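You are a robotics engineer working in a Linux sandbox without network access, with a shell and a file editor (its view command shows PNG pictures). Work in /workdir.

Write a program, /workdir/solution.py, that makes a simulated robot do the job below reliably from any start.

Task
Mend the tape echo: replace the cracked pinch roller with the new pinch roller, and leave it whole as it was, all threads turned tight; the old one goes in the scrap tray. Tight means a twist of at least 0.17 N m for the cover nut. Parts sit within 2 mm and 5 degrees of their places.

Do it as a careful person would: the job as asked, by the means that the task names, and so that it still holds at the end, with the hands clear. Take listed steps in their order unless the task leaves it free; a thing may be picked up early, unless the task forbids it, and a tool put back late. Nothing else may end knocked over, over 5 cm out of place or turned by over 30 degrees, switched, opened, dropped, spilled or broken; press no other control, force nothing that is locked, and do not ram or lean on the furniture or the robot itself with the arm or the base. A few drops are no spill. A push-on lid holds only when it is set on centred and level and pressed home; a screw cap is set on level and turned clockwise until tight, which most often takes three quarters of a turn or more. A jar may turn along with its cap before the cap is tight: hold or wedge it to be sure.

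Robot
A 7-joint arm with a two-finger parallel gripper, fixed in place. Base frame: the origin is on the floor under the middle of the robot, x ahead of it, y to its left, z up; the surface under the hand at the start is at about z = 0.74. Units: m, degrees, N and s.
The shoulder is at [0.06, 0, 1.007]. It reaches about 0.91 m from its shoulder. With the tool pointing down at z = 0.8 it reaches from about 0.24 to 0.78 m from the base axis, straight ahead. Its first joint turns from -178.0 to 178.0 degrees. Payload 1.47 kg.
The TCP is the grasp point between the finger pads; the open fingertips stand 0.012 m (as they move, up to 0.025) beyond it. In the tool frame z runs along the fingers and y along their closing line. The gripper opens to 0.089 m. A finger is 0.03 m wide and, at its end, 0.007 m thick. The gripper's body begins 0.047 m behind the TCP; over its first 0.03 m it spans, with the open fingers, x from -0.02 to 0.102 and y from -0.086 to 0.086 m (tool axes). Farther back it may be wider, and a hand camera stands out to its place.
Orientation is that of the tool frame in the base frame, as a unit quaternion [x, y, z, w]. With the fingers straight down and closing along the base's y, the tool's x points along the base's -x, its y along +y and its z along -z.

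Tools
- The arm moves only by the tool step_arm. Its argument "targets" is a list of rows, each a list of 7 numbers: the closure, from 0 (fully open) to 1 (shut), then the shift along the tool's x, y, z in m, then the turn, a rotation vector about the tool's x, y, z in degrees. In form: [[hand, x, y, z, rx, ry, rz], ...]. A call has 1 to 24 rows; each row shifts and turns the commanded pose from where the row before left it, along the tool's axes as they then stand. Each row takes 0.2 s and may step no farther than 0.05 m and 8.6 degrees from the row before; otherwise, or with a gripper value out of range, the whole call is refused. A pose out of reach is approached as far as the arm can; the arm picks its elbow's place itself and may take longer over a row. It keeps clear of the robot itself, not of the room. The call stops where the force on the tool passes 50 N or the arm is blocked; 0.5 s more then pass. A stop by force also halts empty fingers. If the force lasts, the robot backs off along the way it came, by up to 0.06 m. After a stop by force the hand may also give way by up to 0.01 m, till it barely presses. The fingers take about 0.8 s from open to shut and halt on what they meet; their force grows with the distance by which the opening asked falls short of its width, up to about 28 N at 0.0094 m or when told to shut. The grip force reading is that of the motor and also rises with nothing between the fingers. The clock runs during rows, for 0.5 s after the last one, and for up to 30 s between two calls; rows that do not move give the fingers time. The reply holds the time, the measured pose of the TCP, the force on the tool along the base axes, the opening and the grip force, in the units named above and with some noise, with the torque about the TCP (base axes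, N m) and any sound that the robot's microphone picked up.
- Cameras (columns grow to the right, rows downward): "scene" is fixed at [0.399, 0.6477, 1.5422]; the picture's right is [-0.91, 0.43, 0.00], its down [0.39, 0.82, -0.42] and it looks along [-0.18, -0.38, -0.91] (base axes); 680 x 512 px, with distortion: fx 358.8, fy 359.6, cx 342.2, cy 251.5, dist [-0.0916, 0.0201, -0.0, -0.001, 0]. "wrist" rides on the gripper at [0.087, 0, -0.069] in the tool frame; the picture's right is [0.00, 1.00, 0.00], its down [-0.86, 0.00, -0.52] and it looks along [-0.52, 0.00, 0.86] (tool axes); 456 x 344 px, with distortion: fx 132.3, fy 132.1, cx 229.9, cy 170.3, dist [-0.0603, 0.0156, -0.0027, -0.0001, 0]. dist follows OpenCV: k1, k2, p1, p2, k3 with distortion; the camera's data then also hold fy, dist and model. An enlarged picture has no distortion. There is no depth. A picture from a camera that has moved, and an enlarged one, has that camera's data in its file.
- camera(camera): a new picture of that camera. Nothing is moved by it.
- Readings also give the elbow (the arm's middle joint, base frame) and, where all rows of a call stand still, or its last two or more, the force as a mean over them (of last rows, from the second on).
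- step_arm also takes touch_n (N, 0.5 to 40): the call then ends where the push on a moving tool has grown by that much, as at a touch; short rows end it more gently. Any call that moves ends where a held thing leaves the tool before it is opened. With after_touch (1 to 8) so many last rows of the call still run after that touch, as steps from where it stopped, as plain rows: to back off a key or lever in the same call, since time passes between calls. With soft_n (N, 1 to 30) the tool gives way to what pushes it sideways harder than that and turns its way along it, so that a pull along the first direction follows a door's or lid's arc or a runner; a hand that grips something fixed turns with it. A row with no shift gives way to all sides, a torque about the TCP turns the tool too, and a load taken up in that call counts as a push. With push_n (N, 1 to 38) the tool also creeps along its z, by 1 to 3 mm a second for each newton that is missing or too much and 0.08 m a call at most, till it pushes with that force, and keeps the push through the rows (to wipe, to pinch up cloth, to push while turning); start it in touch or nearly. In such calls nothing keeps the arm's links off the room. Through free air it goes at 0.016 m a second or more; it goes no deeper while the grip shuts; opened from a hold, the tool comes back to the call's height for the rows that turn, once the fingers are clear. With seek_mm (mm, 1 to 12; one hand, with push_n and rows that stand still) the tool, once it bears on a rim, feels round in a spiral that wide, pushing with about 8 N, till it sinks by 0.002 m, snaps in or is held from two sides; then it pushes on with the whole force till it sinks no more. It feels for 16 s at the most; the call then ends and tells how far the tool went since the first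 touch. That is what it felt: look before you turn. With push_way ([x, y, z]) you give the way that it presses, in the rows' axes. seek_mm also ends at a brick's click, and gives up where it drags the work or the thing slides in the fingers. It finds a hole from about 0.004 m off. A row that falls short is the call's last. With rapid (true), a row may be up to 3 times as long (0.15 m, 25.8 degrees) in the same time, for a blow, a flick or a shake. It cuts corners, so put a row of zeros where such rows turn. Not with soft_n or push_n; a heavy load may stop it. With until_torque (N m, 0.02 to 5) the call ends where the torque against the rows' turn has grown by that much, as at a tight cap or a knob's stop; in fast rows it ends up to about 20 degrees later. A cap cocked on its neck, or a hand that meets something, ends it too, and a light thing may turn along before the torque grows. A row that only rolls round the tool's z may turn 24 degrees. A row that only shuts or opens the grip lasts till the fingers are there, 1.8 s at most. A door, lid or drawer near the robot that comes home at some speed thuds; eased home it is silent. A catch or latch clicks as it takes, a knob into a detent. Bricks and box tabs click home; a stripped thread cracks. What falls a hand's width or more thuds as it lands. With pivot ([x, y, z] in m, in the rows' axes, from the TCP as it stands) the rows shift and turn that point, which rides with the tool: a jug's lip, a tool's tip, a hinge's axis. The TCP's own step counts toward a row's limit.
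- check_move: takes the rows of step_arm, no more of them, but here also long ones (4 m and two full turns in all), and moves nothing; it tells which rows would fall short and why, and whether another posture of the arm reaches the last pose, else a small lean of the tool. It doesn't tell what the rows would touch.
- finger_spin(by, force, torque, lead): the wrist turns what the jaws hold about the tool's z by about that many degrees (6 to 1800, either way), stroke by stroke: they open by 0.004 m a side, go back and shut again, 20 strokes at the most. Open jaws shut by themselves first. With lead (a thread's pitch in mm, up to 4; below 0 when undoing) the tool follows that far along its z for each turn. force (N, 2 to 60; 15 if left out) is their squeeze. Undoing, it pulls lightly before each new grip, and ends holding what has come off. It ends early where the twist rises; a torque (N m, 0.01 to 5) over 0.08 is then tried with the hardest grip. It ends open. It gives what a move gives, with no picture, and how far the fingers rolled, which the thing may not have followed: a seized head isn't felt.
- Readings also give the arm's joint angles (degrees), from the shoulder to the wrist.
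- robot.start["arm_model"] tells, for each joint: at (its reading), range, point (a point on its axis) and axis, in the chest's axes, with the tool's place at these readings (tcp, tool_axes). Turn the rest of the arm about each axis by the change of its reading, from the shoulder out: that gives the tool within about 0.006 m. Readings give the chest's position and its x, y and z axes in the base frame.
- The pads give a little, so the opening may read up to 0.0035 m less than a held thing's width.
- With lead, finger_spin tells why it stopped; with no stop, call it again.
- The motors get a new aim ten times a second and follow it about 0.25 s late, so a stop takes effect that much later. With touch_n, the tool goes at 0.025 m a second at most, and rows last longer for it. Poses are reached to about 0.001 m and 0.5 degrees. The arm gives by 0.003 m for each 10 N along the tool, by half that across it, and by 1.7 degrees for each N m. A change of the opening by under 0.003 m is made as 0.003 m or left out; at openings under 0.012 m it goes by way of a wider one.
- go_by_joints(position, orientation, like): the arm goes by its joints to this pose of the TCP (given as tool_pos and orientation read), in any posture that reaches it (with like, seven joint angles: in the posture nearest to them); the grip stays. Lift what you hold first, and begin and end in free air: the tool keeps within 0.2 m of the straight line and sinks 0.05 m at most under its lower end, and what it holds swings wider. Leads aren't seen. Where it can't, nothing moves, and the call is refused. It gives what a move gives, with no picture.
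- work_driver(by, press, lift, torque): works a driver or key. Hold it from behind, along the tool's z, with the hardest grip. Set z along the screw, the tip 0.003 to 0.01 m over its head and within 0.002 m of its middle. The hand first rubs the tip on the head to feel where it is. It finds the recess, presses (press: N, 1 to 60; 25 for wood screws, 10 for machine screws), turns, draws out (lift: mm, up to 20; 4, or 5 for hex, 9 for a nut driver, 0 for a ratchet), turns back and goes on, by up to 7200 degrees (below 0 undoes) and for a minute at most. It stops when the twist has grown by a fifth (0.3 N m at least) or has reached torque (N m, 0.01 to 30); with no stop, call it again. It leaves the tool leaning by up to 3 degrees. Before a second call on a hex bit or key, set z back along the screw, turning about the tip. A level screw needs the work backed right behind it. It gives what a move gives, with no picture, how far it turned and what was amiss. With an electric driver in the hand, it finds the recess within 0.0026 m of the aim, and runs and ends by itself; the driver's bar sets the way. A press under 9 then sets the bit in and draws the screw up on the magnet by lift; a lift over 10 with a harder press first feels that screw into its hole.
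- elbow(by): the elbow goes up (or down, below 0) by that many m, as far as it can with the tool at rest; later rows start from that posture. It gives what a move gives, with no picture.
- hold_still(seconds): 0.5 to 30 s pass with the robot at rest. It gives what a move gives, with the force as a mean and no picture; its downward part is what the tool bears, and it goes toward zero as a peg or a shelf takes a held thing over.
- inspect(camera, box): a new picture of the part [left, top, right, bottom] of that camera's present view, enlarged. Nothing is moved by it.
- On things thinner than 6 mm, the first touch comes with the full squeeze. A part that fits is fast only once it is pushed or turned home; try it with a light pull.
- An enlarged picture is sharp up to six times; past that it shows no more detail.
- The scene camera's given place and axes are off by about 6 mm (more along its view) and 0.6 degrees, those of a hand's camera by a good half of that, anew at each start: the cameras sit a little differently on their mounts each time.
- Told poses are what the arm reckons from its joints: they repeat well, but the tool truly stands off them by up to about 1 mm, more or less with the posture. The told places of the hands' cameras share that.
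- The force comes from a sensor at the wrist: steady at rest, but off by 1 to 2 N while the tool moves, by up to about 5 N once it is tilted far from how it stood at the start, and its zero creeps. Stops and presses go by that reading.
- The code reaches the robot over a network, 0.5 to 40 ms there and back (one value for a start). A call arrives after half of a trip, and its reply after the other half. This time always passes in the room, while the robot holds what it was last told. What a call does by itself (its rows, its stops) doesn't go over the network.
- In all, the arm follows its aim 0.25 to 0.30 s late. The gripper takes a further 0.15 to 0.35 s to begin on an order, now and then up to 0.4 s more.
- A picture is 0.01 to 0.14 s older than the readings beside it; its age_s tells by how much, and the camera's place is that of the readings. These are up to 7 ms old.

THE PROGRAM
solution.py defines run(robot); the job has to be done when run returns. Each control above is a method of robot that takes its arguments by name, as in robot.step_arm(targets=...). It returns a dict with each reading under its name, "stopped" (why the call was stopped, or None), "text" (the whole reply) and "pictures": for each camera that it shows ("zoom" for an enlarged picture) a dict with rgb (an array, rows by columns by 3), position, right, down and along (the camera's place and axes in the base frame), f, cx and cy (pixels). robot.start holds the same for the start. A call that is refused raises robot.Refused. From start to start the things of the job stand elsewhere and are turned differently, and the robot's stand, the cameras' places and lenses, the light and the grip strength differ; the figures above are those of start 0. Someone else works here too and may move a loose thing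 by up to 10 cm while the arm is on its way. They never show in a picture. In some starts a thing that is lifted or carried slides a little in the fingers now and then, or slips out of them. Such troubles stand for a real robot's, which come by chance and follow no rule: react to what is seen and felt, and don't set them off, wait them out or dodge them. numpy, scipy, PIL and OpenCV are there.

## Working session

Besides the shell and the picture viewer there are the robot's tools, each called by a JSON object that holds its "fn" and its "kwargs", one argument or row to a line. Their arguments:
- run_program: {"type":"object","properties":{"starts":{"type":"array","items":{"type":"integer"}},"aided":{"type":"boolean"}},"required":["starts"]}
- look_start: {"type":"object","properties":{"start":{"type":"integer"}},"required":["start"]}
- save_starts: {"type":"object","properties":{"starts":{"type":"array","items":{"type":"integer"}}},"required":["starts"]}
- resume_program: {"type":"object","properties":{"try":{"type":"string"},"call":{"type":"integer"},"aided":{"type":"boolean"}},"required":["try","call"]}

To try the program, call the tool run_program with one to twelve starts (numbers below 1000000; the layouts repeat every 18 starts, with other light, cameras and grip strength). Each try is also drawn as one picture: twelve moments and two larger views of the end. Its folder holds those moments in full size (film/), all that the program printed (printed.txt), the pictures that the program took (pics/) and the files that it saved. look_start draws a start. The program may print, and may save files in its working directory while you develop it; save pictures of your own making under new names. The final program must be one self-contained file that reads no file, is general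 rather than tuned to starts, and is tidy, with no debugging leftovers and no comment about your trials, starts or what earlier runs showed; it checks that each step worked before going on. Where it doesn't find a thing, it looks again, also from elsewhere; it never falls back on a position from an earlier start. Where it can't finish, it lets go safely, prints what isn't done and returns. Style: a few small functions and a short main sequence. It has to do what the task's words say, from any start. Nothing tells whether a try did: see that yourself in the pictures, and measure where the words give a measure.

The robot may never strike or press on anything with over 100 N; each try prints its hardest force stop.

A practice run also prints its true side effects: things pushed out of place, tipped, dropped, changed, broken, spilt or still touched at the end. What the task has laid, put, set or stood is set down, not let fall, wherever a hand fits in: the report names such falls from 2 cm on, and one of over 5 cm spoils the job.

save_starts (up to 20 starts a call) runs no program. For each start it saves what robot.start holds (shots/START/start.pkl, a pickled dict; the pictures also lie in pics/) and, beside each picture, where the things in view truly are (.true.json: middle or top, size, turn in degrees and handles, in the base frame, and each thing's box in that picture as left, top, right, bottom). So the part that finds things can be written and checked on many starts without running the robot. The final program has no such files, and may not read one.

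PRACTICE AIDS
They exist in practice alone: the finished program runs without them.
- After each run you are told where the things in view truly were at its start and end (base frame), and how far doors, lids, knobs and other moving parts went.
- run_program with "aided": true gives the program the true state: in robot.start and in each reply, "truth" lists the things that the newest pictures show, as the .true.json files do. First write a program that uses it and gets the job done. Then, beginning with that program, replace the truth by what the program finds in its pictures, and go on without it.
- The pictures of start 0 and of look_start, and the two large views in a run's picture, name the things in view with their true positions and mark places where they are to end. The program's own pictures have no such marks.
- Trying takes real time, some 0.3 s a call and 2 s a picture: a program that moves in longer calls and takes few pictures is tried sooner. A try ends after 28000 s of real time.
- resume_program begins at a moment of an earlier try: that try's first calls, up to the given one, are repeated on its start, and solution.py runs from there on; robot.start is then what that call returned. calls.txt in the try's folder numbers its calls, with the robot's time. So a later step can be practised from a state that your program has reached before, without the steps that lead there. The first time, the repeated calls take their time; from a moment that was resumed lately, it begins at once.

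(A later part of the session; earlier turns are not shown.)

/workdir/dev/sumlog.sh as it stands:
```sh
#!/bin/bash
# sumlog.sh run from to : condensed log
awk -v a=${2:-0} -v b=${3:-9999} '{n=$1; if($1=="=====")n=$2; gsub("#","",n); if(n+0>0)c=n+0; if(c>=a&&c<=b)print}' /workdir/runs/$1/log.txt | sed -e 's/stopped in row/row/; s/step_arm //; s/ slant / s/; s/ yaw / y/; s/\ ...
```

{"fn": "resume_program", "kwargs": {
  "try": "018_start1",
  "call": 321,
  "aided": true
}}

```text
start 1: the program ran to its end; ended at 1050 s after 289 calls; force stops 0; side effects: none; picture: runs/023_start1/film.png
truly, at the start (base frame, m): tape echo middle [0.458, -0.072, 0.8], turned -106.0 degrees; new pinch roller middle [0.475, 0.119, 0.747], turned -58.0 degrees; head cover middle [0.424, -0.062, 0.827], turned -106.0 degrees; cover nut middle [0.424, -0.062, 0.855], turned -106.0 degrees; scrap tray top [0.39, 0.155, 0.744], turned 99.0 degrees; tape echo mix knob middle [0.349, -0.129, 0.778], turned to 135.0 degrees (shut 0.0, open 270.0); badge tin middle [0.37, -0.315, 0.749], turned -78.0 degrees; tape echo repeat knob middle [0.36, -0.088, 0.778], turned to 135.0 degrees (shut 0.0, open 270.0); blue card box left front ear middle [0.382, -0.401, 0.741], turned to -0.0 degrees (shut 90.0, open 0.0); memory stick pack middle [0.47, -0.315, 0.748], turned -6.0 degrees; tape echo time knob middle [0.372, -0.048, 0.778], turned to 135.0 degrees (shut 0.0, open 270.0); blue card box left side middle [0.483, -0.401, 0.741], turned to 0.0 degrees (shut 90.0, open 0.0); blue card box inner wall middle [0.333, -0.52, 0.741], turned to 0.0 degrees (shut 90.0, open 0.0); blue card box wall top middle [0.358, -0.52, 0.741], turned to -0.0 degrees (shut 90.0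, open 0.0); blue card box front wall middle [0.384, -0.52, 0.741], turned to -0.0 degrees (shut 90.0, open 0.0); cased cassette middle [0.6, -0.329, 0.775], turned 0.0 degrees
truly, at the end (base frame, m): tape echo middle [0.458, -0.072, 0.8], turned -106.0 degrees; head cover middle [0.424, -0.063, 0.827], turned -106.0 degrees; roller cap middle [0.538, 0.147, 0.745], turned 56.0 degrees; cover nut middle [0.581, 0.118, 0.751], turned -134.0 degrees; cracked pinch roller middle [0.391, 0.156, 0.751], turned -110.0 degrees; scrap tray top [0.39, 0.155, 0.744], turned 99.0 degrees; tape echo leaflet middle [0.766, 0.123, 0.873], turned -102.0 degrees; scrap tray middle [0.39, 0.155, 0.753], turned 99.0 degrees; tape echo time knob middle [0.372, -0.048, 0.778], turned to 135.0 degrees (shut 0.0, open 270.0); tape echo repeat knob middle [0.36, -0.088, 0.778], turned to 135.0 degrees (shut 0.0, open 270.0); tape echo mix knob middle [0.349, -0.129, 0.778], turned to 135.0 degrees (shut 0.0, open 270.0)
truly, parts that move: tape echo mix knob turns from 0 (shut) to 270 (open) degrees: 135 at the start, 135 to 135 on the way, 135 at the end; tape echo repeat knob turns from 0 (shut) to 270 (open) degrees: 135 at the start, 135 to 135 on the way, 135 at the end; blue card box left front ear turns from 90 (shut) to 0 (open) degrees: -0 at the start, -0 to -0 on the way, -0 at the end; tape echo time knob turns from 0 (shut) to 270 (open) degrees: 135 at the start, 135 to 135 on the way, 135 at the end; blue card box left side turns from 90 (shut) to 0 (open) degrees: 0 at the start, 0 to 0 on the way, 0 at the end; blue card box inner wall turns from 90 (shut) to 0 (open) degrees: 0 at the start, 0 to 0 on the way, 0 at the end; blue card box wall top turns from 90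 (shut) to 0 (open) degrees: -0 at the start, -0 to -0 on the way, -0 at the end; blue card box front wall turns from 90 (shut) to 0 (open) degrees: -0 at the start, -0 to -0 on the way, -0 at the end
[491] FAIL the roller cap has left the fingers
[606] FAIL something is in the hand's way
```

```bash
cd /workdir/dev; ./sumlog.sh 023_start1 | grep -v "tape echo" | grep -v "M 0.00" | grep -v TRUTH | sed -e 's/\[0[-0-9. ]*\] s/s/; s/roller cap/cap/; s/cover nut/nut/; s/ t [0-9.]* \[[^]]*\]//' | cut -c1-110 | head -110
```

```text
 322 hold_still {'seconds': 0.5} F [-0.2, 0.2, 0.0] w 0.0388 gf 0.1 [-11.8, -17.1, -5.7, 143.4, -1.8, 53.8, -0
 #328 cap q 0.51 s0 y83.2 err [-0. -0.4 1.3] tilt 0 M 0.34 
 330 best_stance cap at [0.478 -0.1304 0.8623] rel 3 lean 0 x 0.000 [0, 0, 0, 0, 0, 0]
 #334 cap q 0.72 s0 y136.3 err [-0.2 -0.2 1.3] tilt 0 M 0.48 
 #339 cap q 0.74 s0 y115.0 err [-0.3 0.6 0.7] tilt 1 hold [-0.7 -0.3 21.7] tilt -0.3 kept 0.74 slid 0.74
 341 best_stance cap at [0.6 -0.164 0.7462] rel -2 lean -0 x -0.001 [0, 0, 0, 0, 0, 0]
 #343 cap q 0.83 s0 y-6.6 err [-0. -0.4 0.3] tilt 0 hold [-0.6 -0.3 21.7] tilt -0.0 kept 0.83 slid 0.83
 345 {'touch_n': 2.5} F [0.0, 0.1, 0.2] w 0.0188 gf 27.8 row 12: touch 
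 #349 cap q 0.63 s0 y1.6 err [0.5 -1. 1.3] tilt 0 M 0.39 
 #355 cap q 0.62 s0 y-3.2 err [0.5 -1. 1.3] tilt 0 M 0.38 
 357 best_stance cap at [0.5995 -0.165 0.7463] rel 3 lean -30 x 0.011 [0, 0, 0, 0, 0, 0]
 #361 cap q 0.88 s0 y33.7 err [0.2 0.6 1.3] tilt 0 M 0.63 
 367 best_stance cap at [0.584 0.124 0.7633] rel 28 lean 54 x 0.011 [0, 0, 1, 3, 0, 0]
 370 {'touch_n': 2.5} F [3.0, 0.6, 1.5] w 0.0188 gf 27.6 row 11: touch 
 #374 cap q 0.90 s180 y-120.8 err [0. -1.1 0.1] tilt 180 M 0.60 
 #376 cap q 0.94 s180 y-83.3 err [0.6 -0.7 0. ] tilt 180 M 0.56 
 #378 cap q 0.91 s180 y34.1 err [0.5 -0.2 0.1] tilt 180 M 0.59 
 383 changes cap ['err [3. -0.4 1.2] tilt 180', 'err [ 37. -302.4 1.2] tilt 180', 'err [ 17. -302.4 1.2] tilt 
 #384 cap q 0.91 s180 y-42.5 err [0.8 -1. 1.2] tilt 180 M 0.64 D 0.00
 #391 cap q 0.93 s180 y-113.3 err [0.7 -1.3 1.8] tilt 180 M 0.62 D 0.00
 #394 cap q 0.93 s180 y-109.8 err [0.8 0.7 2.6] tilt 180 M 0.62 D 0.00
 395 pin_down cap [0.565 0.1364 0.7462] err [-0. -0.6 1.2] tilt 180 M 0.62
=== now righting
 #401 cap q 0.91 s180 y-59.5 err [0.6 -0.7 1.3] tilt 180 M 0.62 
 403 best_stance cap at [0.5656 0.1363 0.7463] rel -65 lean -30 x 0.011 [0, 0, 0, 0, 0, 0]
 #407 cap q 0.83 s180 y-152.7 err [0.5 0.2 1.2] tilt 180 M 0.55 
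 #412 cap q 0.76 s180 y-80.6 err [0.5 0.9 1.1] tilt 180 hold [11.5 -0.3 22.9] tilt 150.3 kept 0.75 slid 0.76
 414 best_stance cap at [0.564 0.14 0.7633] rel 31 lean 54 x 0.011 [0, 0, 0, 1, 0, 0]
 #416 cap q 0.70 s96 y-15.1 err [0.9 1.1 3.5] tilt 96 hold [11.6 -0.2 22.9] tilt 150.4 kept 0.70 slid 0.63
 418 {'touch_n': 2.5} F [2.6, 0.6, 1.6] w 0.0183 gf 27.6 row 10: touch 
 429 changes cap ['err [-28.6 -478.9 1.2] tilt 0', 'err [-176.6 -4.9 5.5] tilt 0', 'err [ 91.4 -186.9 1.2] til
 #444 cap q 0.66 s0 y112.4 err [1.4 -0.9 1.2] tilt 0 M 0.25 D 0.00
 #445 cap q 0.61 s90 y149.6 err [-85.7 -160.8 93.2] tilt 0 M 0.32 D 0.00
 #446 cap q 0.66 s124 y72.8 err [-79.6 -146.8 94.6] tilt 0 M 0.33 D 0.00
 #447 cap q 0.71 s128 y71.8 err [-103. -195.1 75.6] tilt 0 M 0.40 D 0.00
 #448 cap q 0.50 s90 y-11.7 err [110.3 -146.4 5.2] tilt 0 M 0.16 D 0.00
 #449 cap q 0.52 s90 y-11.8 err [105.3 -170.5 5.2] tilt 0 M 0.17 D 0.00
 #450 cap q 0.46 s90 y-11.9 err [100.5 -194. 5.2] tilt 0 M 0.16 D 0.00
 #451 cap q 0.67 s54 y-105.6 err [-103. -195.5 75.6] tilt 0 M 0.35 D 0.00
 #453 cap q 0.46 s90 y167.3 err [-102.7 -187.8 73.7] tilt 0 M 0.27 D 0.00
 #456 cap q 0.54 s90 y-19.5 err [-100.9 -188.9 73.2] tilt 0 M 0.33 D 0.00
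 457 pin_down cap [0.4365 -0.0424 0.8194] err [-101.5 -188.4 74.4] tilt 0 M 0.15
 #468 cap q 0.94 s0 y-165.8 err [2.1 0.7 1.2] tilt 0 M 0.49 D 0.00
 #469 cap q 0.56 s90 y-100.2 err [-89.5 -172.5 93.2] tilt 0 M 0.26 D 0.00
 #470 cap q 0.60 s156 y73.6 err [-126.8 -253.1 104.7] tilt 0 M 0.32 D 0.00
 #472 cap q 0.94 s0 y-161.3 err [2.1 0.7 1.2] tilt 0 M 0.49 D 0.00
 #474 cap q 0.56 s90 y-19.1 err [-189.3 -235.3 5.2] tilt 0 M 0.26 D 0.00
 #475 cap q 0.57 s90 y-9.1 err [-176.6 -190.2 5.2] tilt 0 M 0.25 D 0.00
 #477 cap q 0.92 s0 y40.3 err [1. -0.9 2.3] tilt 0 M 0.55 D 0.00
 #480 cap q 0.74 s0 y16.2 err [1.2 0.3 3. ] tilt 0 M 0.45 D 0.00
 481 pin_down cap [0.5387 0.1455 0.7462] err [0.7 -0.5 1.2] tilt 0 M 0.50
 483 best_stance cap at [0.5387 0.1455 0.7462] rel -3 lean 0 x 0.000 [0, 0, 0, 0, 0, 0]
 #487 cap q 0.87 s0 y65.5 err [1.1 -0.7 1.3] tilt 0 M 0.65 
 491 {} F [-0.3, 0.0, -0.2] w 0.0 gf 23.0 row 7: the held thing left the tool 
## FAIL the cap has left the fingers
 #497 head cover q 0.91 s0 y74.2 err [1.7 0.2 2.3] tilt 0 M 0.78 
 499 best_stance head cover at [0.4917 -0.0818 0.8373] rel -85 lean 0 x 0.000 [1, 3, 0, 0, 0, 0]
 #503 head cover q 0.75 s2 y73.8 err [2. 0.4 4.4] tilt 0 M 0.67 
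 #508 head cover q 0.70 s0 y73.7 err [0. -1.1 1.2] tilt 0 hold [-0.8 -0.3 23.2] tilt -0.2 kept 0.45 slid 0.70
 #510 head cover q 0.69 s0 y73.7 err [0.9 1.4 1.9] tilt 0 hold [-0.5 -0.3 23.2] tilt -0.1 kept 0.69 slid 0.67
 512 {'touch_n': 2.5} F [-0.3, -0.1, 0.4] w 0.056 gf 27.4 row 15: touch 
 #516 head cover q 0.86 s1 y-105.8 err [0.6 1.8 4. ] tilt 0 M 0.75 
 #521 nut q 0.83 s14 y-70.3 err [1.7 0.7 4.9] tilt 0 M 0.57 
 523 best_stance nut at [0.5027 -0.0473 0.8259] rel 4 lean 0 x 0.000 [1, 1, 0, 0, 0, 0]
 #527 nut q 0.73 s0 y-24.1 err [1.8 -0.1 2.2] tilt 0 M 0.47 
 #532 nut q 0.78 s1 y167.4 err [1. 0.2 0.7] tilt 0 hold [-1.2 -0.3 20.6] tilt -1.6 kept 0.64 slid 0.78
 534 best_stance nut at [0.612 -0.132 0.7477] rel 92 lean -2 x -0.001 [0, 0, 1, 0, 0, 0]
 #536 nut q 0.77 s0 y125.2 err [1.7 1.1 1.2] tilt 1 hold [-1.1 -0.3 20.6] tilt -1.8 kept 0.75 slid 0.77
 538 {'touch_n': 2.5} F [-0.4, 0.2, 0.7] w 0.0239 gf 27.6 row 12: touch 
 #542 nut q 0.80 s0 y-19.6 err [0.9 -0.1 0.7] tilt 0 M 0.44 
 #548 nut q 0.79 s0 y-11.5 err [0.9 0. 0.8] tilt 0 M 0.42 
 550 best_stance nut at [0.6119 -0.1331 0.7477] rel 66 lean -30 x 0.011 [0, 0, 1, 0, 0, 0]
 #554 nut q 0.57 s0 y69.6 err [0.9 0.5 0.8] tilt 0 M 0.32 
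 560 best_stance nut at [0.584 0.12 0.7638] rel 58 lean 54 x 0.011 [0, 0, 0, 0, 0, 1]
 563 {'touch_n': 2.5} F [2.4, 0.8, 1.7] w 0.0224 gf 28.1 row 11: touch 
 #567 nut q 0.59 s90 y135.7 err [-0.5 0.4 0. ] tilt 90 M 0.43 
 #569 nut q 0.59 s90 y135.0 err [-0.1 0.2 -0. ] tilt 90 M 0.37 
 577 changes nut ['err [ 19.9 -245.2 -3.3] tilt 90', 'err [-2.1 4.8 -3.3] tilt 90', 'err [113.9 26.8 -3.3] til
 #579 nut q 0.67 s90 y136.6 err [-0.8 -2.7 1.2] tilt 90 M 0.44 D 0.00
 #583 nut q 0.67 s90 y136.5 err [-0.7 -2.7 1.2] tilt 90 M 0.45 D 0.00
 #585 nut q 0.65 s90 y135.9 err [-0.6 -0.5 0.2] tilt 90 M 0.45 D 0.00
 #590 nut q 0.64 s90 y135.8 err [-0.4 -0.6 0.5] tilt 90 M 0.45 D 0.00
 #593 nut q 0.52 s90 y138.3 err [0.9 -0.8 -2.2] tilt 90 M 0.29 D 0.00
 594 pin_down nut [0.5814 0.1177 0.7522] err [0.4 -0.3 1.2] tilt 90 M 0.37
 #600 nut q 0.53 s90 y135.0 err [0.2 -0.4 1.2] tilt 90 M 0.31 
 602 best_stance nut at [0.5814 0.1177 0.7522] rel 54 lean -30 x 0.011 [0, 0, 1, 7, 15, 45]
 606 {'touch_n': 5} F [-1.1, -0.1, -0.4] w 0.0388 gf 0.0 row 15: touch 
## FAIL something is in the hand's way
===== 608 stand_clear t 1046.5
```

```bash
cd /workdir; ls; ls dev; wc -l dev/main.py; sed -n 1,420p dev/main.py
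```

```text
dev
pics
runs
shots
solution.py
start0
a.png
b.png
c.png
cal.pkl
core.py
data.py
e1.py
e10.py
e11.py
e2.py
e3.py
e4.py
e5.py
e6.py
e7.py
e8.py
e9.py
ed.py
extra_res.py
lib0.py
main.py
main_v1.py
mk.sh
mkres.py
mont.py
rp.py
scenes0.png
scenes1.png
scenes2.png
sumlog.sh
t1.py
t10.py
t2.py
t3.py
t4.py
t5.py
t6.py
t7.py
t8.py
t9.py
tints.py
trace.py
u1.py
u10.py
u11.py
u12.py
u2.py
u3.py
u4.py
u5.py
u6.py
u7.py
u8.py
u9.py
vis.py
x1.py
xflip.py
1248 dev/main.py
"""Replace the pinch roller of a tape echo.

Things are found by matching their outlines in the wrist camera's pictures, and
set down or fitted by touch. A step that goes amiss looks for its part anew.
Lengths are in metres, angles in degrees, heights of things above the table.
"""
from collections import Counter, namedtuple
from contextlib import suppress
from dataclasses import dataclass
from itertools import product

import cv2
import numpy as np
from scipy.optimize import least_squares
from scipy.spatial.transform import Rotation

UP = np.array([0.0, 0.0, 1.0])
SHOULDER = np.array([0.06, 0.0, 1.007])
WRIST, WRIST_REACH = 0.25, 0.69         # wrist behind the TCP, and from the shoulder
FULL_OPENING = 0.0888
FINGERTIP, HALF_FINGER = 0.0249, 0.015  # tip beyond the TCP when gripping; half its width
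SHUT_TIP = 0.0243
OVERLOOK, SURVEY, LOOKOUT = 0.175, 0.24, 0.36   # heights of the TCP for a view of a part, the echo, the table
TALLEST, CLEARANCE = 0.28, 0.012        # height allowed for what is not known; room kept on the way
CROWDING = ((0, 30), (0.004, 8), (0.008, 4), (0.016, 2), (0.032, 1))   # cost of coming so near to something
LIKENESS = 0.45                         # least quality of a match
LEANS = (-30, 54)                       # of the hand, that keep it clear of the table
TWIST = 0.28                            # N m, for the cover nut
CELL = 0.004
PLAN = np.stack(np.meshgrid(*[np.arange(-0.9, 1.0, CELL)] * 2, indexing="ij"), -1)

Pose = namedtuple("Pose", "p R")
Hold = namedtuple("Hold", "offset tilt")    # a part's middle in the tool's axes; the lean that sets it upright
Stance = namedtuple("Stance", "middle yaw lean offset")     # of the hand about a part's middle


class Setback(Exception):
    """The step at hand went amiss and has to begin anew."""


# ---------------------------------------------------------------- geometry

def unit(v):
    return v / (np.linalg.norm(v, axis=-1, keepdims=True) + 1e-12)


def wrap(angle):
    return (angle + 180) % 360 - 180


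def turn(rotvec):
    return Rotation.from_rotvec(rotvec, degrees=True).as_matrix()


def heading(v):
    return np.degrees(np.arctan2(v[1], v[0]))


def azimuth(p):
    return heading(p[:2] - SHOULDER[:2])


def outward(yaw, p):
    """Of a yaw and its opposite, the one that points away from the robot at p."""
    return yaw if abs(wrap(yaw - azimuth(p))) <= 90 else yaw + 180


def slant(R):
    return np.degrees(np.arccos(np.clip(R[2, 2], -1, 1)))


def tool_axes(yaw, lean):
    """Fingers down and closing level, the camera's side toward `yaw` and raised by `lean`."""
    return turn(yaw * UP) @ np.diag([1.0, -1.0, -1.0]) @ turn([0, lean, 0])


def at(xy, z):
    return np.concatenate([xy[..., :2], np.broadcast_to(z, xy.shape[:-1])[..., None]], -1)


def square(half, step):
    side = np.arange(-half, half + step / 2, step)
    return at(np.stack(np.meshgrid(side, side), -1).reshape(-1, 2), 0.0)


def cell(p):
    return tuple(np.moveaxis(np.clip(np.rint((p[..., :2] - PLAN[0, 0]) / CELL), 0, len(PLAN) - 1).astype(int), -1, 0))


def depth(cells):
    """How far inside the marked region of the plan each cell lies."""
    return CELL * cv2.distanceTransform(cells.astype(np.uint8), cv2.DIST_L2, 5)


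def hull(cells):
    corners = cv2.convexHull(cv2.findNonZero(cells.astype(np.uint8)))
    return cv2.fillConvexPoly(np.zeros(cells.shape, np.uint8), corners, 1) > 0


def widened(heights, margin):
    return cv2.dilate(heights, cv2.getStructuringElement(cv2.MORPH_ELLIPSE, (2 * round(margin / CELL) + 1,) * 2))


def peaks(score, places, count, apart):
    """Indices of the best scores whose places lie apart."""
    score, best = score.copy(), []
    while len(best) < count and np.isfinite(score).any():
        best.append(np.argmax(score))
        score[np.linalg.norm(places - places[best[-1]], axis=-1) < apart] = -np.inf
    return best


# ---------------------------------------------------------------- the things
# An outline is an array of rows: a point on an edge, and the edge's direction there.

def arc(radius, z, count, spread=180):
    a = np.radians(spread * ((2 * np.arange(count) + 1) / count - 1))
    return np.stack([radius * np.cos(a), radius * np.sin(a), z + 0 * a, -np.sin(a), np.cos(a), 0 * a], -1)


def line(a, b, count):
    a, b = np.array(a, float), np.array(b, float)
    return np.array([[*(a + (b - a) * (i + 0.5) / count), *unit(b - a)] for i in range(count)])


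def oblong(x0, x1, y0, y1, z, count, corner=0.004):
    return np.vstack([line((x0 + corner, y, z), (x1 - corner, y, z), 2 * count) for y in (y0, y1)]
                     + [line((x, y0 + corner, z), (x, y1 - corner, z), count) for x in (x0, x1)])


def drum(radius, near, far, *rings):
    """A round part as an eye on its +x side sees it, with rings (radius, z) on the near face."""
    return np.vstack([arc(radius, near, 30), arc(radius, far, 10, 75)]
                     + [line((0, y, near), (0, y, far), 3) for y in (radius, -radius)]
                     + [arc(*ring, 20 // len(rings)) for ring in rings])


@dataclass(eq=False)
class Thing:
    name: str
    span: float                 # width of the view that shows it well
    top: np.ndarray             # outline from above
    under: np.ndarray = None    # outline from below, for round parts; its last ring tells it from the top
    width: float = 0.0
    height: float = 0.0
    tint: str = None
    seat: tuple = None          # its middle when in place, in the echo's axes
    perch: tuple = None         # where it waits meanwhile: on the tape window, or on the cover there
    proud: float = 0.0          # how far above its seat it rests until pressed or turned home

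    @property
    def round(self):
        return self.under is not None

    def rest(self, R):
        """Height of the middle above what the thing lies on."""
        angle = np.radians(slant(R))
        return (self.height * abs(np.cos(angle)) + self.width * np.sin(angle)) / 2

    def placed(self, p, R, eye, shape=None):
        """Points and directions of the outline that faces the eye, at one or many places."""
        outline = self.top
        if self.round:
            outline, axis = (self.top, R[:, 2]) if np.mean((eye - p) @ R[:, 2]) > 0 else (self.under, -R[:, 2])
            side = unit(np.cross(axis, eye - p))
            R = np.stack([np.cross(side, axis), side, axis + 0 * side], -1)
        outline, axes = outline if shape is None else shape, np.swapaxes(R, -1, -2)
        return p[..., None, :] + outline[:, :3] @ axes, outline[:, 3:] @ axes


# The echo's axes stand on the table under its stud, x along the cover and y to the rear.
SPINDLE = (0.0502, -0.006)
ECHO_BLOCKS = [                 # x from, to, y from, to, top
    (-0.025, 0.085, -0.06, -0.04, 0.045),       # knobs
    (-0.124, 0.124, -0.045, 0.117, 0.0655),     # deck
    (-0.081, 0.081, -0.024, 0.024, 0.069),      # plate
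    (-0.099, 0.099, 0.042, 0.099, 0.074),       # window
    (-0.068, -0.015, -0.001, 0.015, 0.088),     # heads
    (0.046, 0.054, -0.010, 0.012, 0.1),         # spindle and capstan
    (-0.004, 0.004, -0.004, 0.004, 0.121)]      # stud
TRAY_BLOCKS = [(-0.05, 0.05, -0.043, 0.043, 0.026), (-0.044, 0.044, -0.037, 0.037, 0.004)]
COVER_BLOCK = (-0.085, 0.085, -0.028, 0.028)
DECK = oblong(-0.118, 0.118, -0.039, 0.1113, 0.0655, 10)
ROLLER_FACE = drum(0.01145, 0.0068, -0.0068, (0.00524, 0.0071), (0.00326, 0.0071))
HUES = np.float32([[1, 0, 0], [-1, -1, 1], [0, 1, 0]])
TINTS = {"black": ((-0.15, -0.25), (0.17, 0.15)), "steel": ((-0.3, -0.4), (0.2, 0.4)),     # least and most
         "orange": ((0.17, -0.65), (0.6, -0.12)), "brass": ((0, -2), (0.45, -0.42)),        # red and blue
         "blue": ((-0.6, 0.08), (-0.1, 0.6)), "red": ((0.4, -0.5), (1.8, 0.1))}

SHUT_ECHO = Thing("tape echo", 0.26, np.vstack([DECK, oblong(*COVER_BLOCK, 0.108, 8),
                                                oblong(-0.0987, 0.0987, 0.042, 0.0988, 0.074, 4)]))
OPEN_ECHO = Thing("tape echo", 0.24, np.vstack([DECK[DECK[:, 1] < 0.04],
                                                oblong(-0.0811, 0.0811, -0.0243, 0.0243, 0.0688, 8)]))
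TRAY = Thing("scrap tray", 0.18, oblong(-0.0505, 0.0505, -0.043, 0.043, 0.023, 8, 0.012), tint="red")
COVER = Thing("head cover", 0.22, np.vstack([oblong(*COVER_BLOCK, 0.021, 10), arc(0.0037, 0.021, 8)]),
              None, 0.056, 0.042, "blue", (0, 0, 0.087), (0, 0.07, 0.074))
NUT = Thing("cover nut", 0.09, drum(0.0116, 0.007, -0.0026, (0.00326, 0.007)),
            drum(0.0116, 0.0026, -0.007, (0.00326, 0.007), (0.0065, 0.007)),
            0.023, 0.014, "brass", (0, 0, 0.115), (-0.035, 0.07, 0.074), 0.006)
CAP = Thing("roller cap", 0.09, drum(0.0093, 0.0047, -0.0053, (0.0068, 0.0055)),
            drum(0.0093, 0.0053, -0.0047, (0.0032, 0.0053)),
            0.019, 0.011, "steel", (*SPINDLE, 0.096), (0.05, 0.07, 0.116), 0.0015)
OLD_ROLLER = Thing("cracked roller", 0.09, ROLLER_FACE, ROLLER_FACE, 0.023, 0.014, "orange", (*SPINDLE, 0.083))
NEW_ROLLER = Thing("new roller", 0.09, ROLLER_FACE, ROLLER_FACE, 0.023, 0.014, "black", (*SPINDLE, 0.083))

# A mark is a hue (weights of red, green and blue), the points that have it and those that lack it.
COVER_MARK = ((-1, 0, 1), [oblong(x, x + 0.05, -0.016, 0.016, 0, 5, 0) for x in (-0.075, 0.025)],
              [arc(0.004, 0, 8), oblong(-0.105, 0.105, -0.06, 0.06, 0, 12, 0)])
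MARKS = {SHUT_ECHO: COVER_MARK,
         COVER: (*COVER_MARK[:2], COVER_MARK[2][1:]),
         TRAY: ((1, -1, 0), [arc(0.02, 0, 12), oblong(-0.04, 0.04, -0.033, 0.033, 0, 5, 0)],
                [oblong(-0.07, 0.07, -0.062, 0.062, 0, 8, 0)])}


def lying(tilts, step):
    return [turn(yaw * UP) @ turn([0, tilt, 0]) for tilt in tilts for yaw in range(0, 360, step)]


UPRIGHT, UPSIDE_DOWN, ON_EDGE = lying([0], 360), lying([180], 360), lying([90], 20)
LEANING = lying([25, 55, 125, 155], 36)


# ---------------------------------------------------------------- seeing

class View:
    """A picture without distortion, its camera corrected by the error of the mount."""

    def __init__(self, picture, mount):
        self.rgb = picture["rgb"].astype(np.float32)
        self.f, self.centre = picture["f"], np.array([picture["cx"], picture["cy"]])
        self.told = np.array(picture["position"]), np.array([picture[k] for k in ("right", "down", "along")])
        self.remount(mount)

    def remount(self, mount):
        eye, axes = self.told
        self.eye, self.axes = eye + mount[:3] @ axes, turn(mount[3:]) @ axes
        return self

    def project(self, points):
        v = (points - self.eye) @ self.axes.T
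        return self.centre + self.f * v[..., :2] / np.maximum(v[..., 2:], 1e-3)

    def shows(self, uv):
        return ((uv > 1) & (uv < np.array(self.rgb.shape[1::-1]) - 2)).all(-1)

    def pixel(self, uv):
        return tuple(np.moveaxis(np.clip(np.rint(uv[..., ::-1]), 0, np.array(self.rgb.shape[:2]) - 1).astype(int), -1, 0))

    def sample(self, uv, image=None):
        count = uv.size // 2
        flat = np.resize(np.clip(uv, -9, 9999).astype(np.float32), (count // 1024 + 1, 1024, 2))
        out = cv2.remap(self.rgb if image is None else image, flat, None, cv2.INTER_LINEAR,
                        borderMode=cv2.BORDER_REPLICATE)
        return out.reshape(-1, 3)[:count].reshape(*uv.shape[:-1], 3)

    def colour(self, points):
        """Logarithms of red over green, blue over green, and green."""
        return np.log(self.sample(self.project(points)) + 6) @ HUES

    def expanse(self, points):
        """The pixels of the even surface, lit or shaded, on which most of these points lie."""
        uv = self.project(points)
        seeds = self.pixel(uv[self.shows(uv)])
        colour = cv2.GaussianBlur(np.log(self.rgb + 6) @ HUES, (0, 0), 0.8)
        if len(seeds[0]) < len(points) / 2:
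            return np.zeros(colour.shape[:2], bool)
        change = np.linalg.norm(np.concatenate(np.gradient(colour * (3, 1.5, 1), axis=(0, 1)), -1), axis=-1)
        red, blue, light = np.moveaxis(cv2.GaussianBlur(colour, (0, 0), 1.5) - np.median(colour[seeds], 0), -1, 0)
        even = (change < 0.035 + 1.3 * np.median(change[seeds])) & (np.hypot((red + 0.05 * light) / 0.08, (blue - 0.1 * light) / 0.115) < 1)
        count, patches = cv2.connectedComponents(cv2.morphologyEx(even.astype(np.uint8), cv2.MORPH_OPEN, None), None, 4)
        chosen = np.bincount(patches[seeds], minlength=count) > 0.04 * len(seeds[0])
        return cv2.morphologyEx((chosen[patches] & (patches > 0)).astype(np.uint8), cv2.MORPH_CLOSE, None) > 0

    def strokes(self, points, directions):
        uv = self.project(points)
        along = unit(self.project(points + 1e-4 * directions) - uv)
        return uv, along, along[..., ::-1] * [1, -1]

    def shares(self, points):
        """Each point's share of an outline: less where many crowd together in the picture."""
        uv = self.project(points.reshape(-1, *points.shape[-2:]).mean(0))
        apart = np.linalg.norm(uv[:, None] - uv, axis=-1)
        room = 1 / np.exp(-(apart / (0.08 * apart.max() + 1e-6)) ** 2).sum(1)
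        return room / room.sum()

    def contrast(self, points, directions, blur):
        """From 0 to 1: how much the colour changes across each outline rather than along it."""
        image = cv2.GaussianBlur(self.rgb, (0, 0), blur)
        uv, along, across = self.strokes(points, directions)

        def step(way):
            a, b = self.sample(uv + blur * way, image), self.sample(uv - blur * way, image)
            return np.linalg.norm(a - b, axis=-1) / (40 + (a + b).mean(-1))

        excess = np.maximum(step(across) - step(along), 0)
        return (excess / (excess + 0.06) * self.shows(uv)) @ self.shares(points)

    def edges(self, points, directions, reach):
        """For each point of an outline: the edge nearby, its normal and how distinct it is."""
        uv, along, across = self.strokes(points, directions)
        steps = np.linspace(-1, 1, 21)
        normal = across[:, None]
        probes = [uv[:, None] + reach * steps[:, None] * normal + k * along[:, None] for k in (-1.5, 0, 1.5)]
        rise = np.linalg.norm(np.mean([self.sample(q + normal) - self.sample(q - normal) for q in probes], 0), axis=-1)
        peak = (rise[:, 1:-1] >= rise[:, :-2]) & (rise[:, 1:-1] >= rise[:, 2:])
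        best = 1 + np.argmax(peak * rise[:, 1:-1] * np.exp(-2 * steps[1:-1] ** 2), 1)
        a, b, c = (rise[np.arange(len(uv)), best + k] for k in (-1, 0, 1))
        shift = steps[best] + 0.1 * np.clip(0.5 * (a - c) / np.minimum(a - 2 * b + c, -1e-6), -1, 1)
        weight = b ** 2 / (b ** 2 + (4 + 0.08 * self.sample(uv).mean(-1)) ** 2)
        return uv + reach * shift[:, None] * across, across, weight * self.shows(uv) * peak.any(1)


def refine(view, thing, start, slack, axes):
    """Draw an outline onto the edges nearby; slack says how freely it shifts and turns in these axes."""
    def pose(x):
        return Pose(start.p + axes @ (x * slack)[:3], turn(axes @ (x * slack)[3:]) @ start.R)

    def misfit(x):
        return ((view.project(thing.placed(*pose(x), view.eye)[0]) - uv) * normal).sum(-1)

    x = np.zeros(6)
    for reach in (9, 7, 5, 3, 3):
        uv, normal, weight = view.edges(*thing.placed(*pose(x), view.eye), reach)
        for _ in range(3):
            error = misfit(x)
            slope = np.stack([(misfit(x + 1e-3 * e) - error) / 1e-3 for e in np.eye(6)])
            trust = 0.3 * weight / (1 + (error / (0.3 * reach)) ** 2)
            x = x - np.linalg.solve((slope * trust) @ slope.T + np.eye(6), slope @ (trust * error) + x)
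    return pose(x), weight * np.exp(-misfit(x) ** 2 / 2) @ view.shares(thing.placed(*pose(x), view.eye)[0])


def match(view, thing, tries, step, slack, axes=np.eye(3)):
    """The best pose near any of the tries (places `step` apart, axes), and its quality from 0 to 1."""
    blur = max(1.2, 0.6 * step * view.f / np.linalg.norm(tries[0][0].mean(0) - view.eye))
    scores = [view.contrast(*thing.placed(places, R, view.eye), blur) for places, R in tries]
    starts = [(score[i], Pose(places[i], R)) for score, (places, R) in zip(scores, tries)
              for i in peaks(score, places, 1 + 3 // len(tries), 1.5 * step)]
    best = sorted(starts, key=lambda start: -start[0])[:4]
    return max((refine(view, thing, pose, slack, axes) for _, pose in best), key=lambda fit: fit[1])


def marked(view, mark, z):
    """The poses at which a mark stands out most on the plane at this height."""
    hue, having, lacking = mark
    uv, places, yaws = view.project(at(PLAN, z)), at(PLAN, z).reshape(-1, 3), range(0, 180, 10)
    plan = np.log(view.sample(uv) + 6) @ np.float32(hue)

    def mean(points, yaw):
        kernel = np.zeros((81, 81), np.float32)
        cells = np.rint(points[:, :3] @ turn(yaw * UP)[:2].T / CELL + 40).astype(int)
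        np.add.at(kernel, tuple(cells.T), 1 / len(points))
        return cv2.filter2D(plan, -1, kernel).ravel()

    score = np.array([np.min([mean(group, yaw) for group in having], 0)
                      - np.max([mean(group, yaw) for group in lacking], 0) for yaw in yaws])
    ahead = view.shows(uv) & (PLAN[..., 0] > 0) & (np.abs(np.linalg.norm(PLAN, axis=-1) - 0.6) < 0.35)
    best = np.where(ahead.ravel(), score.max(0), -9)
    return [Pose(places[i], turn(yaws[score[:, i].argmax()] * UP))
            for i in peaks(best, places, 2, 0.06) if best[i] > 0.4]


# ---------------------------------------------------------------- the arm

class Arm:
    """Moves in the base frame, the fingers closing level, and notices when its load is gone."""

    def __init__(self, robot):
        self.robot, self.state = robot, robot.start
        self.closure, self.load, self.hold, self.mount = 0.0, None, None, np.zeros(6)
        self.sounds, self.lost = "", None
        self.lens = robot.start["pictures"]["wrist"]
        view = View(self.lens, self.mount)
        self.eye, self.sight = (view.eye - self.p) @ self.R, view.axes @ self.R

    @property
    def p(self):
        return np.array(self.state["tool_pos"])

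    @property
    def R(self):
        return Rotation.from_quat(self.state["orientation"]).as_matrix()

    @property
    def yaw(self):
        return heading(self.R[:, 1]) + 90

    @property
    def lean(self):
        return np.degrees(np.arctan2(self.R[2, 0], -self.R[2, 2]))

    @property
    def opening(self):
        return self.state["gripper_width"]

    def call(self, name, **arguments):
        """Run a control that moves the arm; returns why it stopped, if it did."""
        self.state = getattr(self.robot, name)(**arguments)
        self.sounds += str(self.state.get("heard") or "")
        if self.load and self.opening < self.load.width - 0.01:
            self.lost, self.load = self.load, None
            raise Setback(f"the {self.lost.name} has left the fingers")
        return self.state["stopped"] or ""

    def held_pose(self):
        return Pose(self.p + self.R @ self.hold.offset, self.R @ tool_axes(0, self.hold.tilt).T)

    def unwind(self, z):
        """Rise and take the plain posture: elbow up, the camera facing away from the robot."""
        self.move(at(self.p, max(z, self.p[2])))
        way = float(azimuth(self.p))
        orientation = Rotation.from_matrix(tool_axes(way, 0)).as_quat().tolist()
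        with suppress(self.robot.Refused):
            self.call("go_by_joints", position=self.p.tolist(), orientation=orientation, like=[way, 0, 0, 90, 0, 90, 0])

    def course(self, p, yaw, lean, step, sweep=8):
        """Poses from here straight to a goal, turning the way round that keeps the last joint in its range."""
        swing = 0.0
        if yaw is not None:
            swing = wrap(azimuth(p) - azimuth(self.p)) - wrap(azimuth(p) - yaw) + self.state["joint angles"][6]
            swing += wrap(yaw - self.yaw - swing)
```

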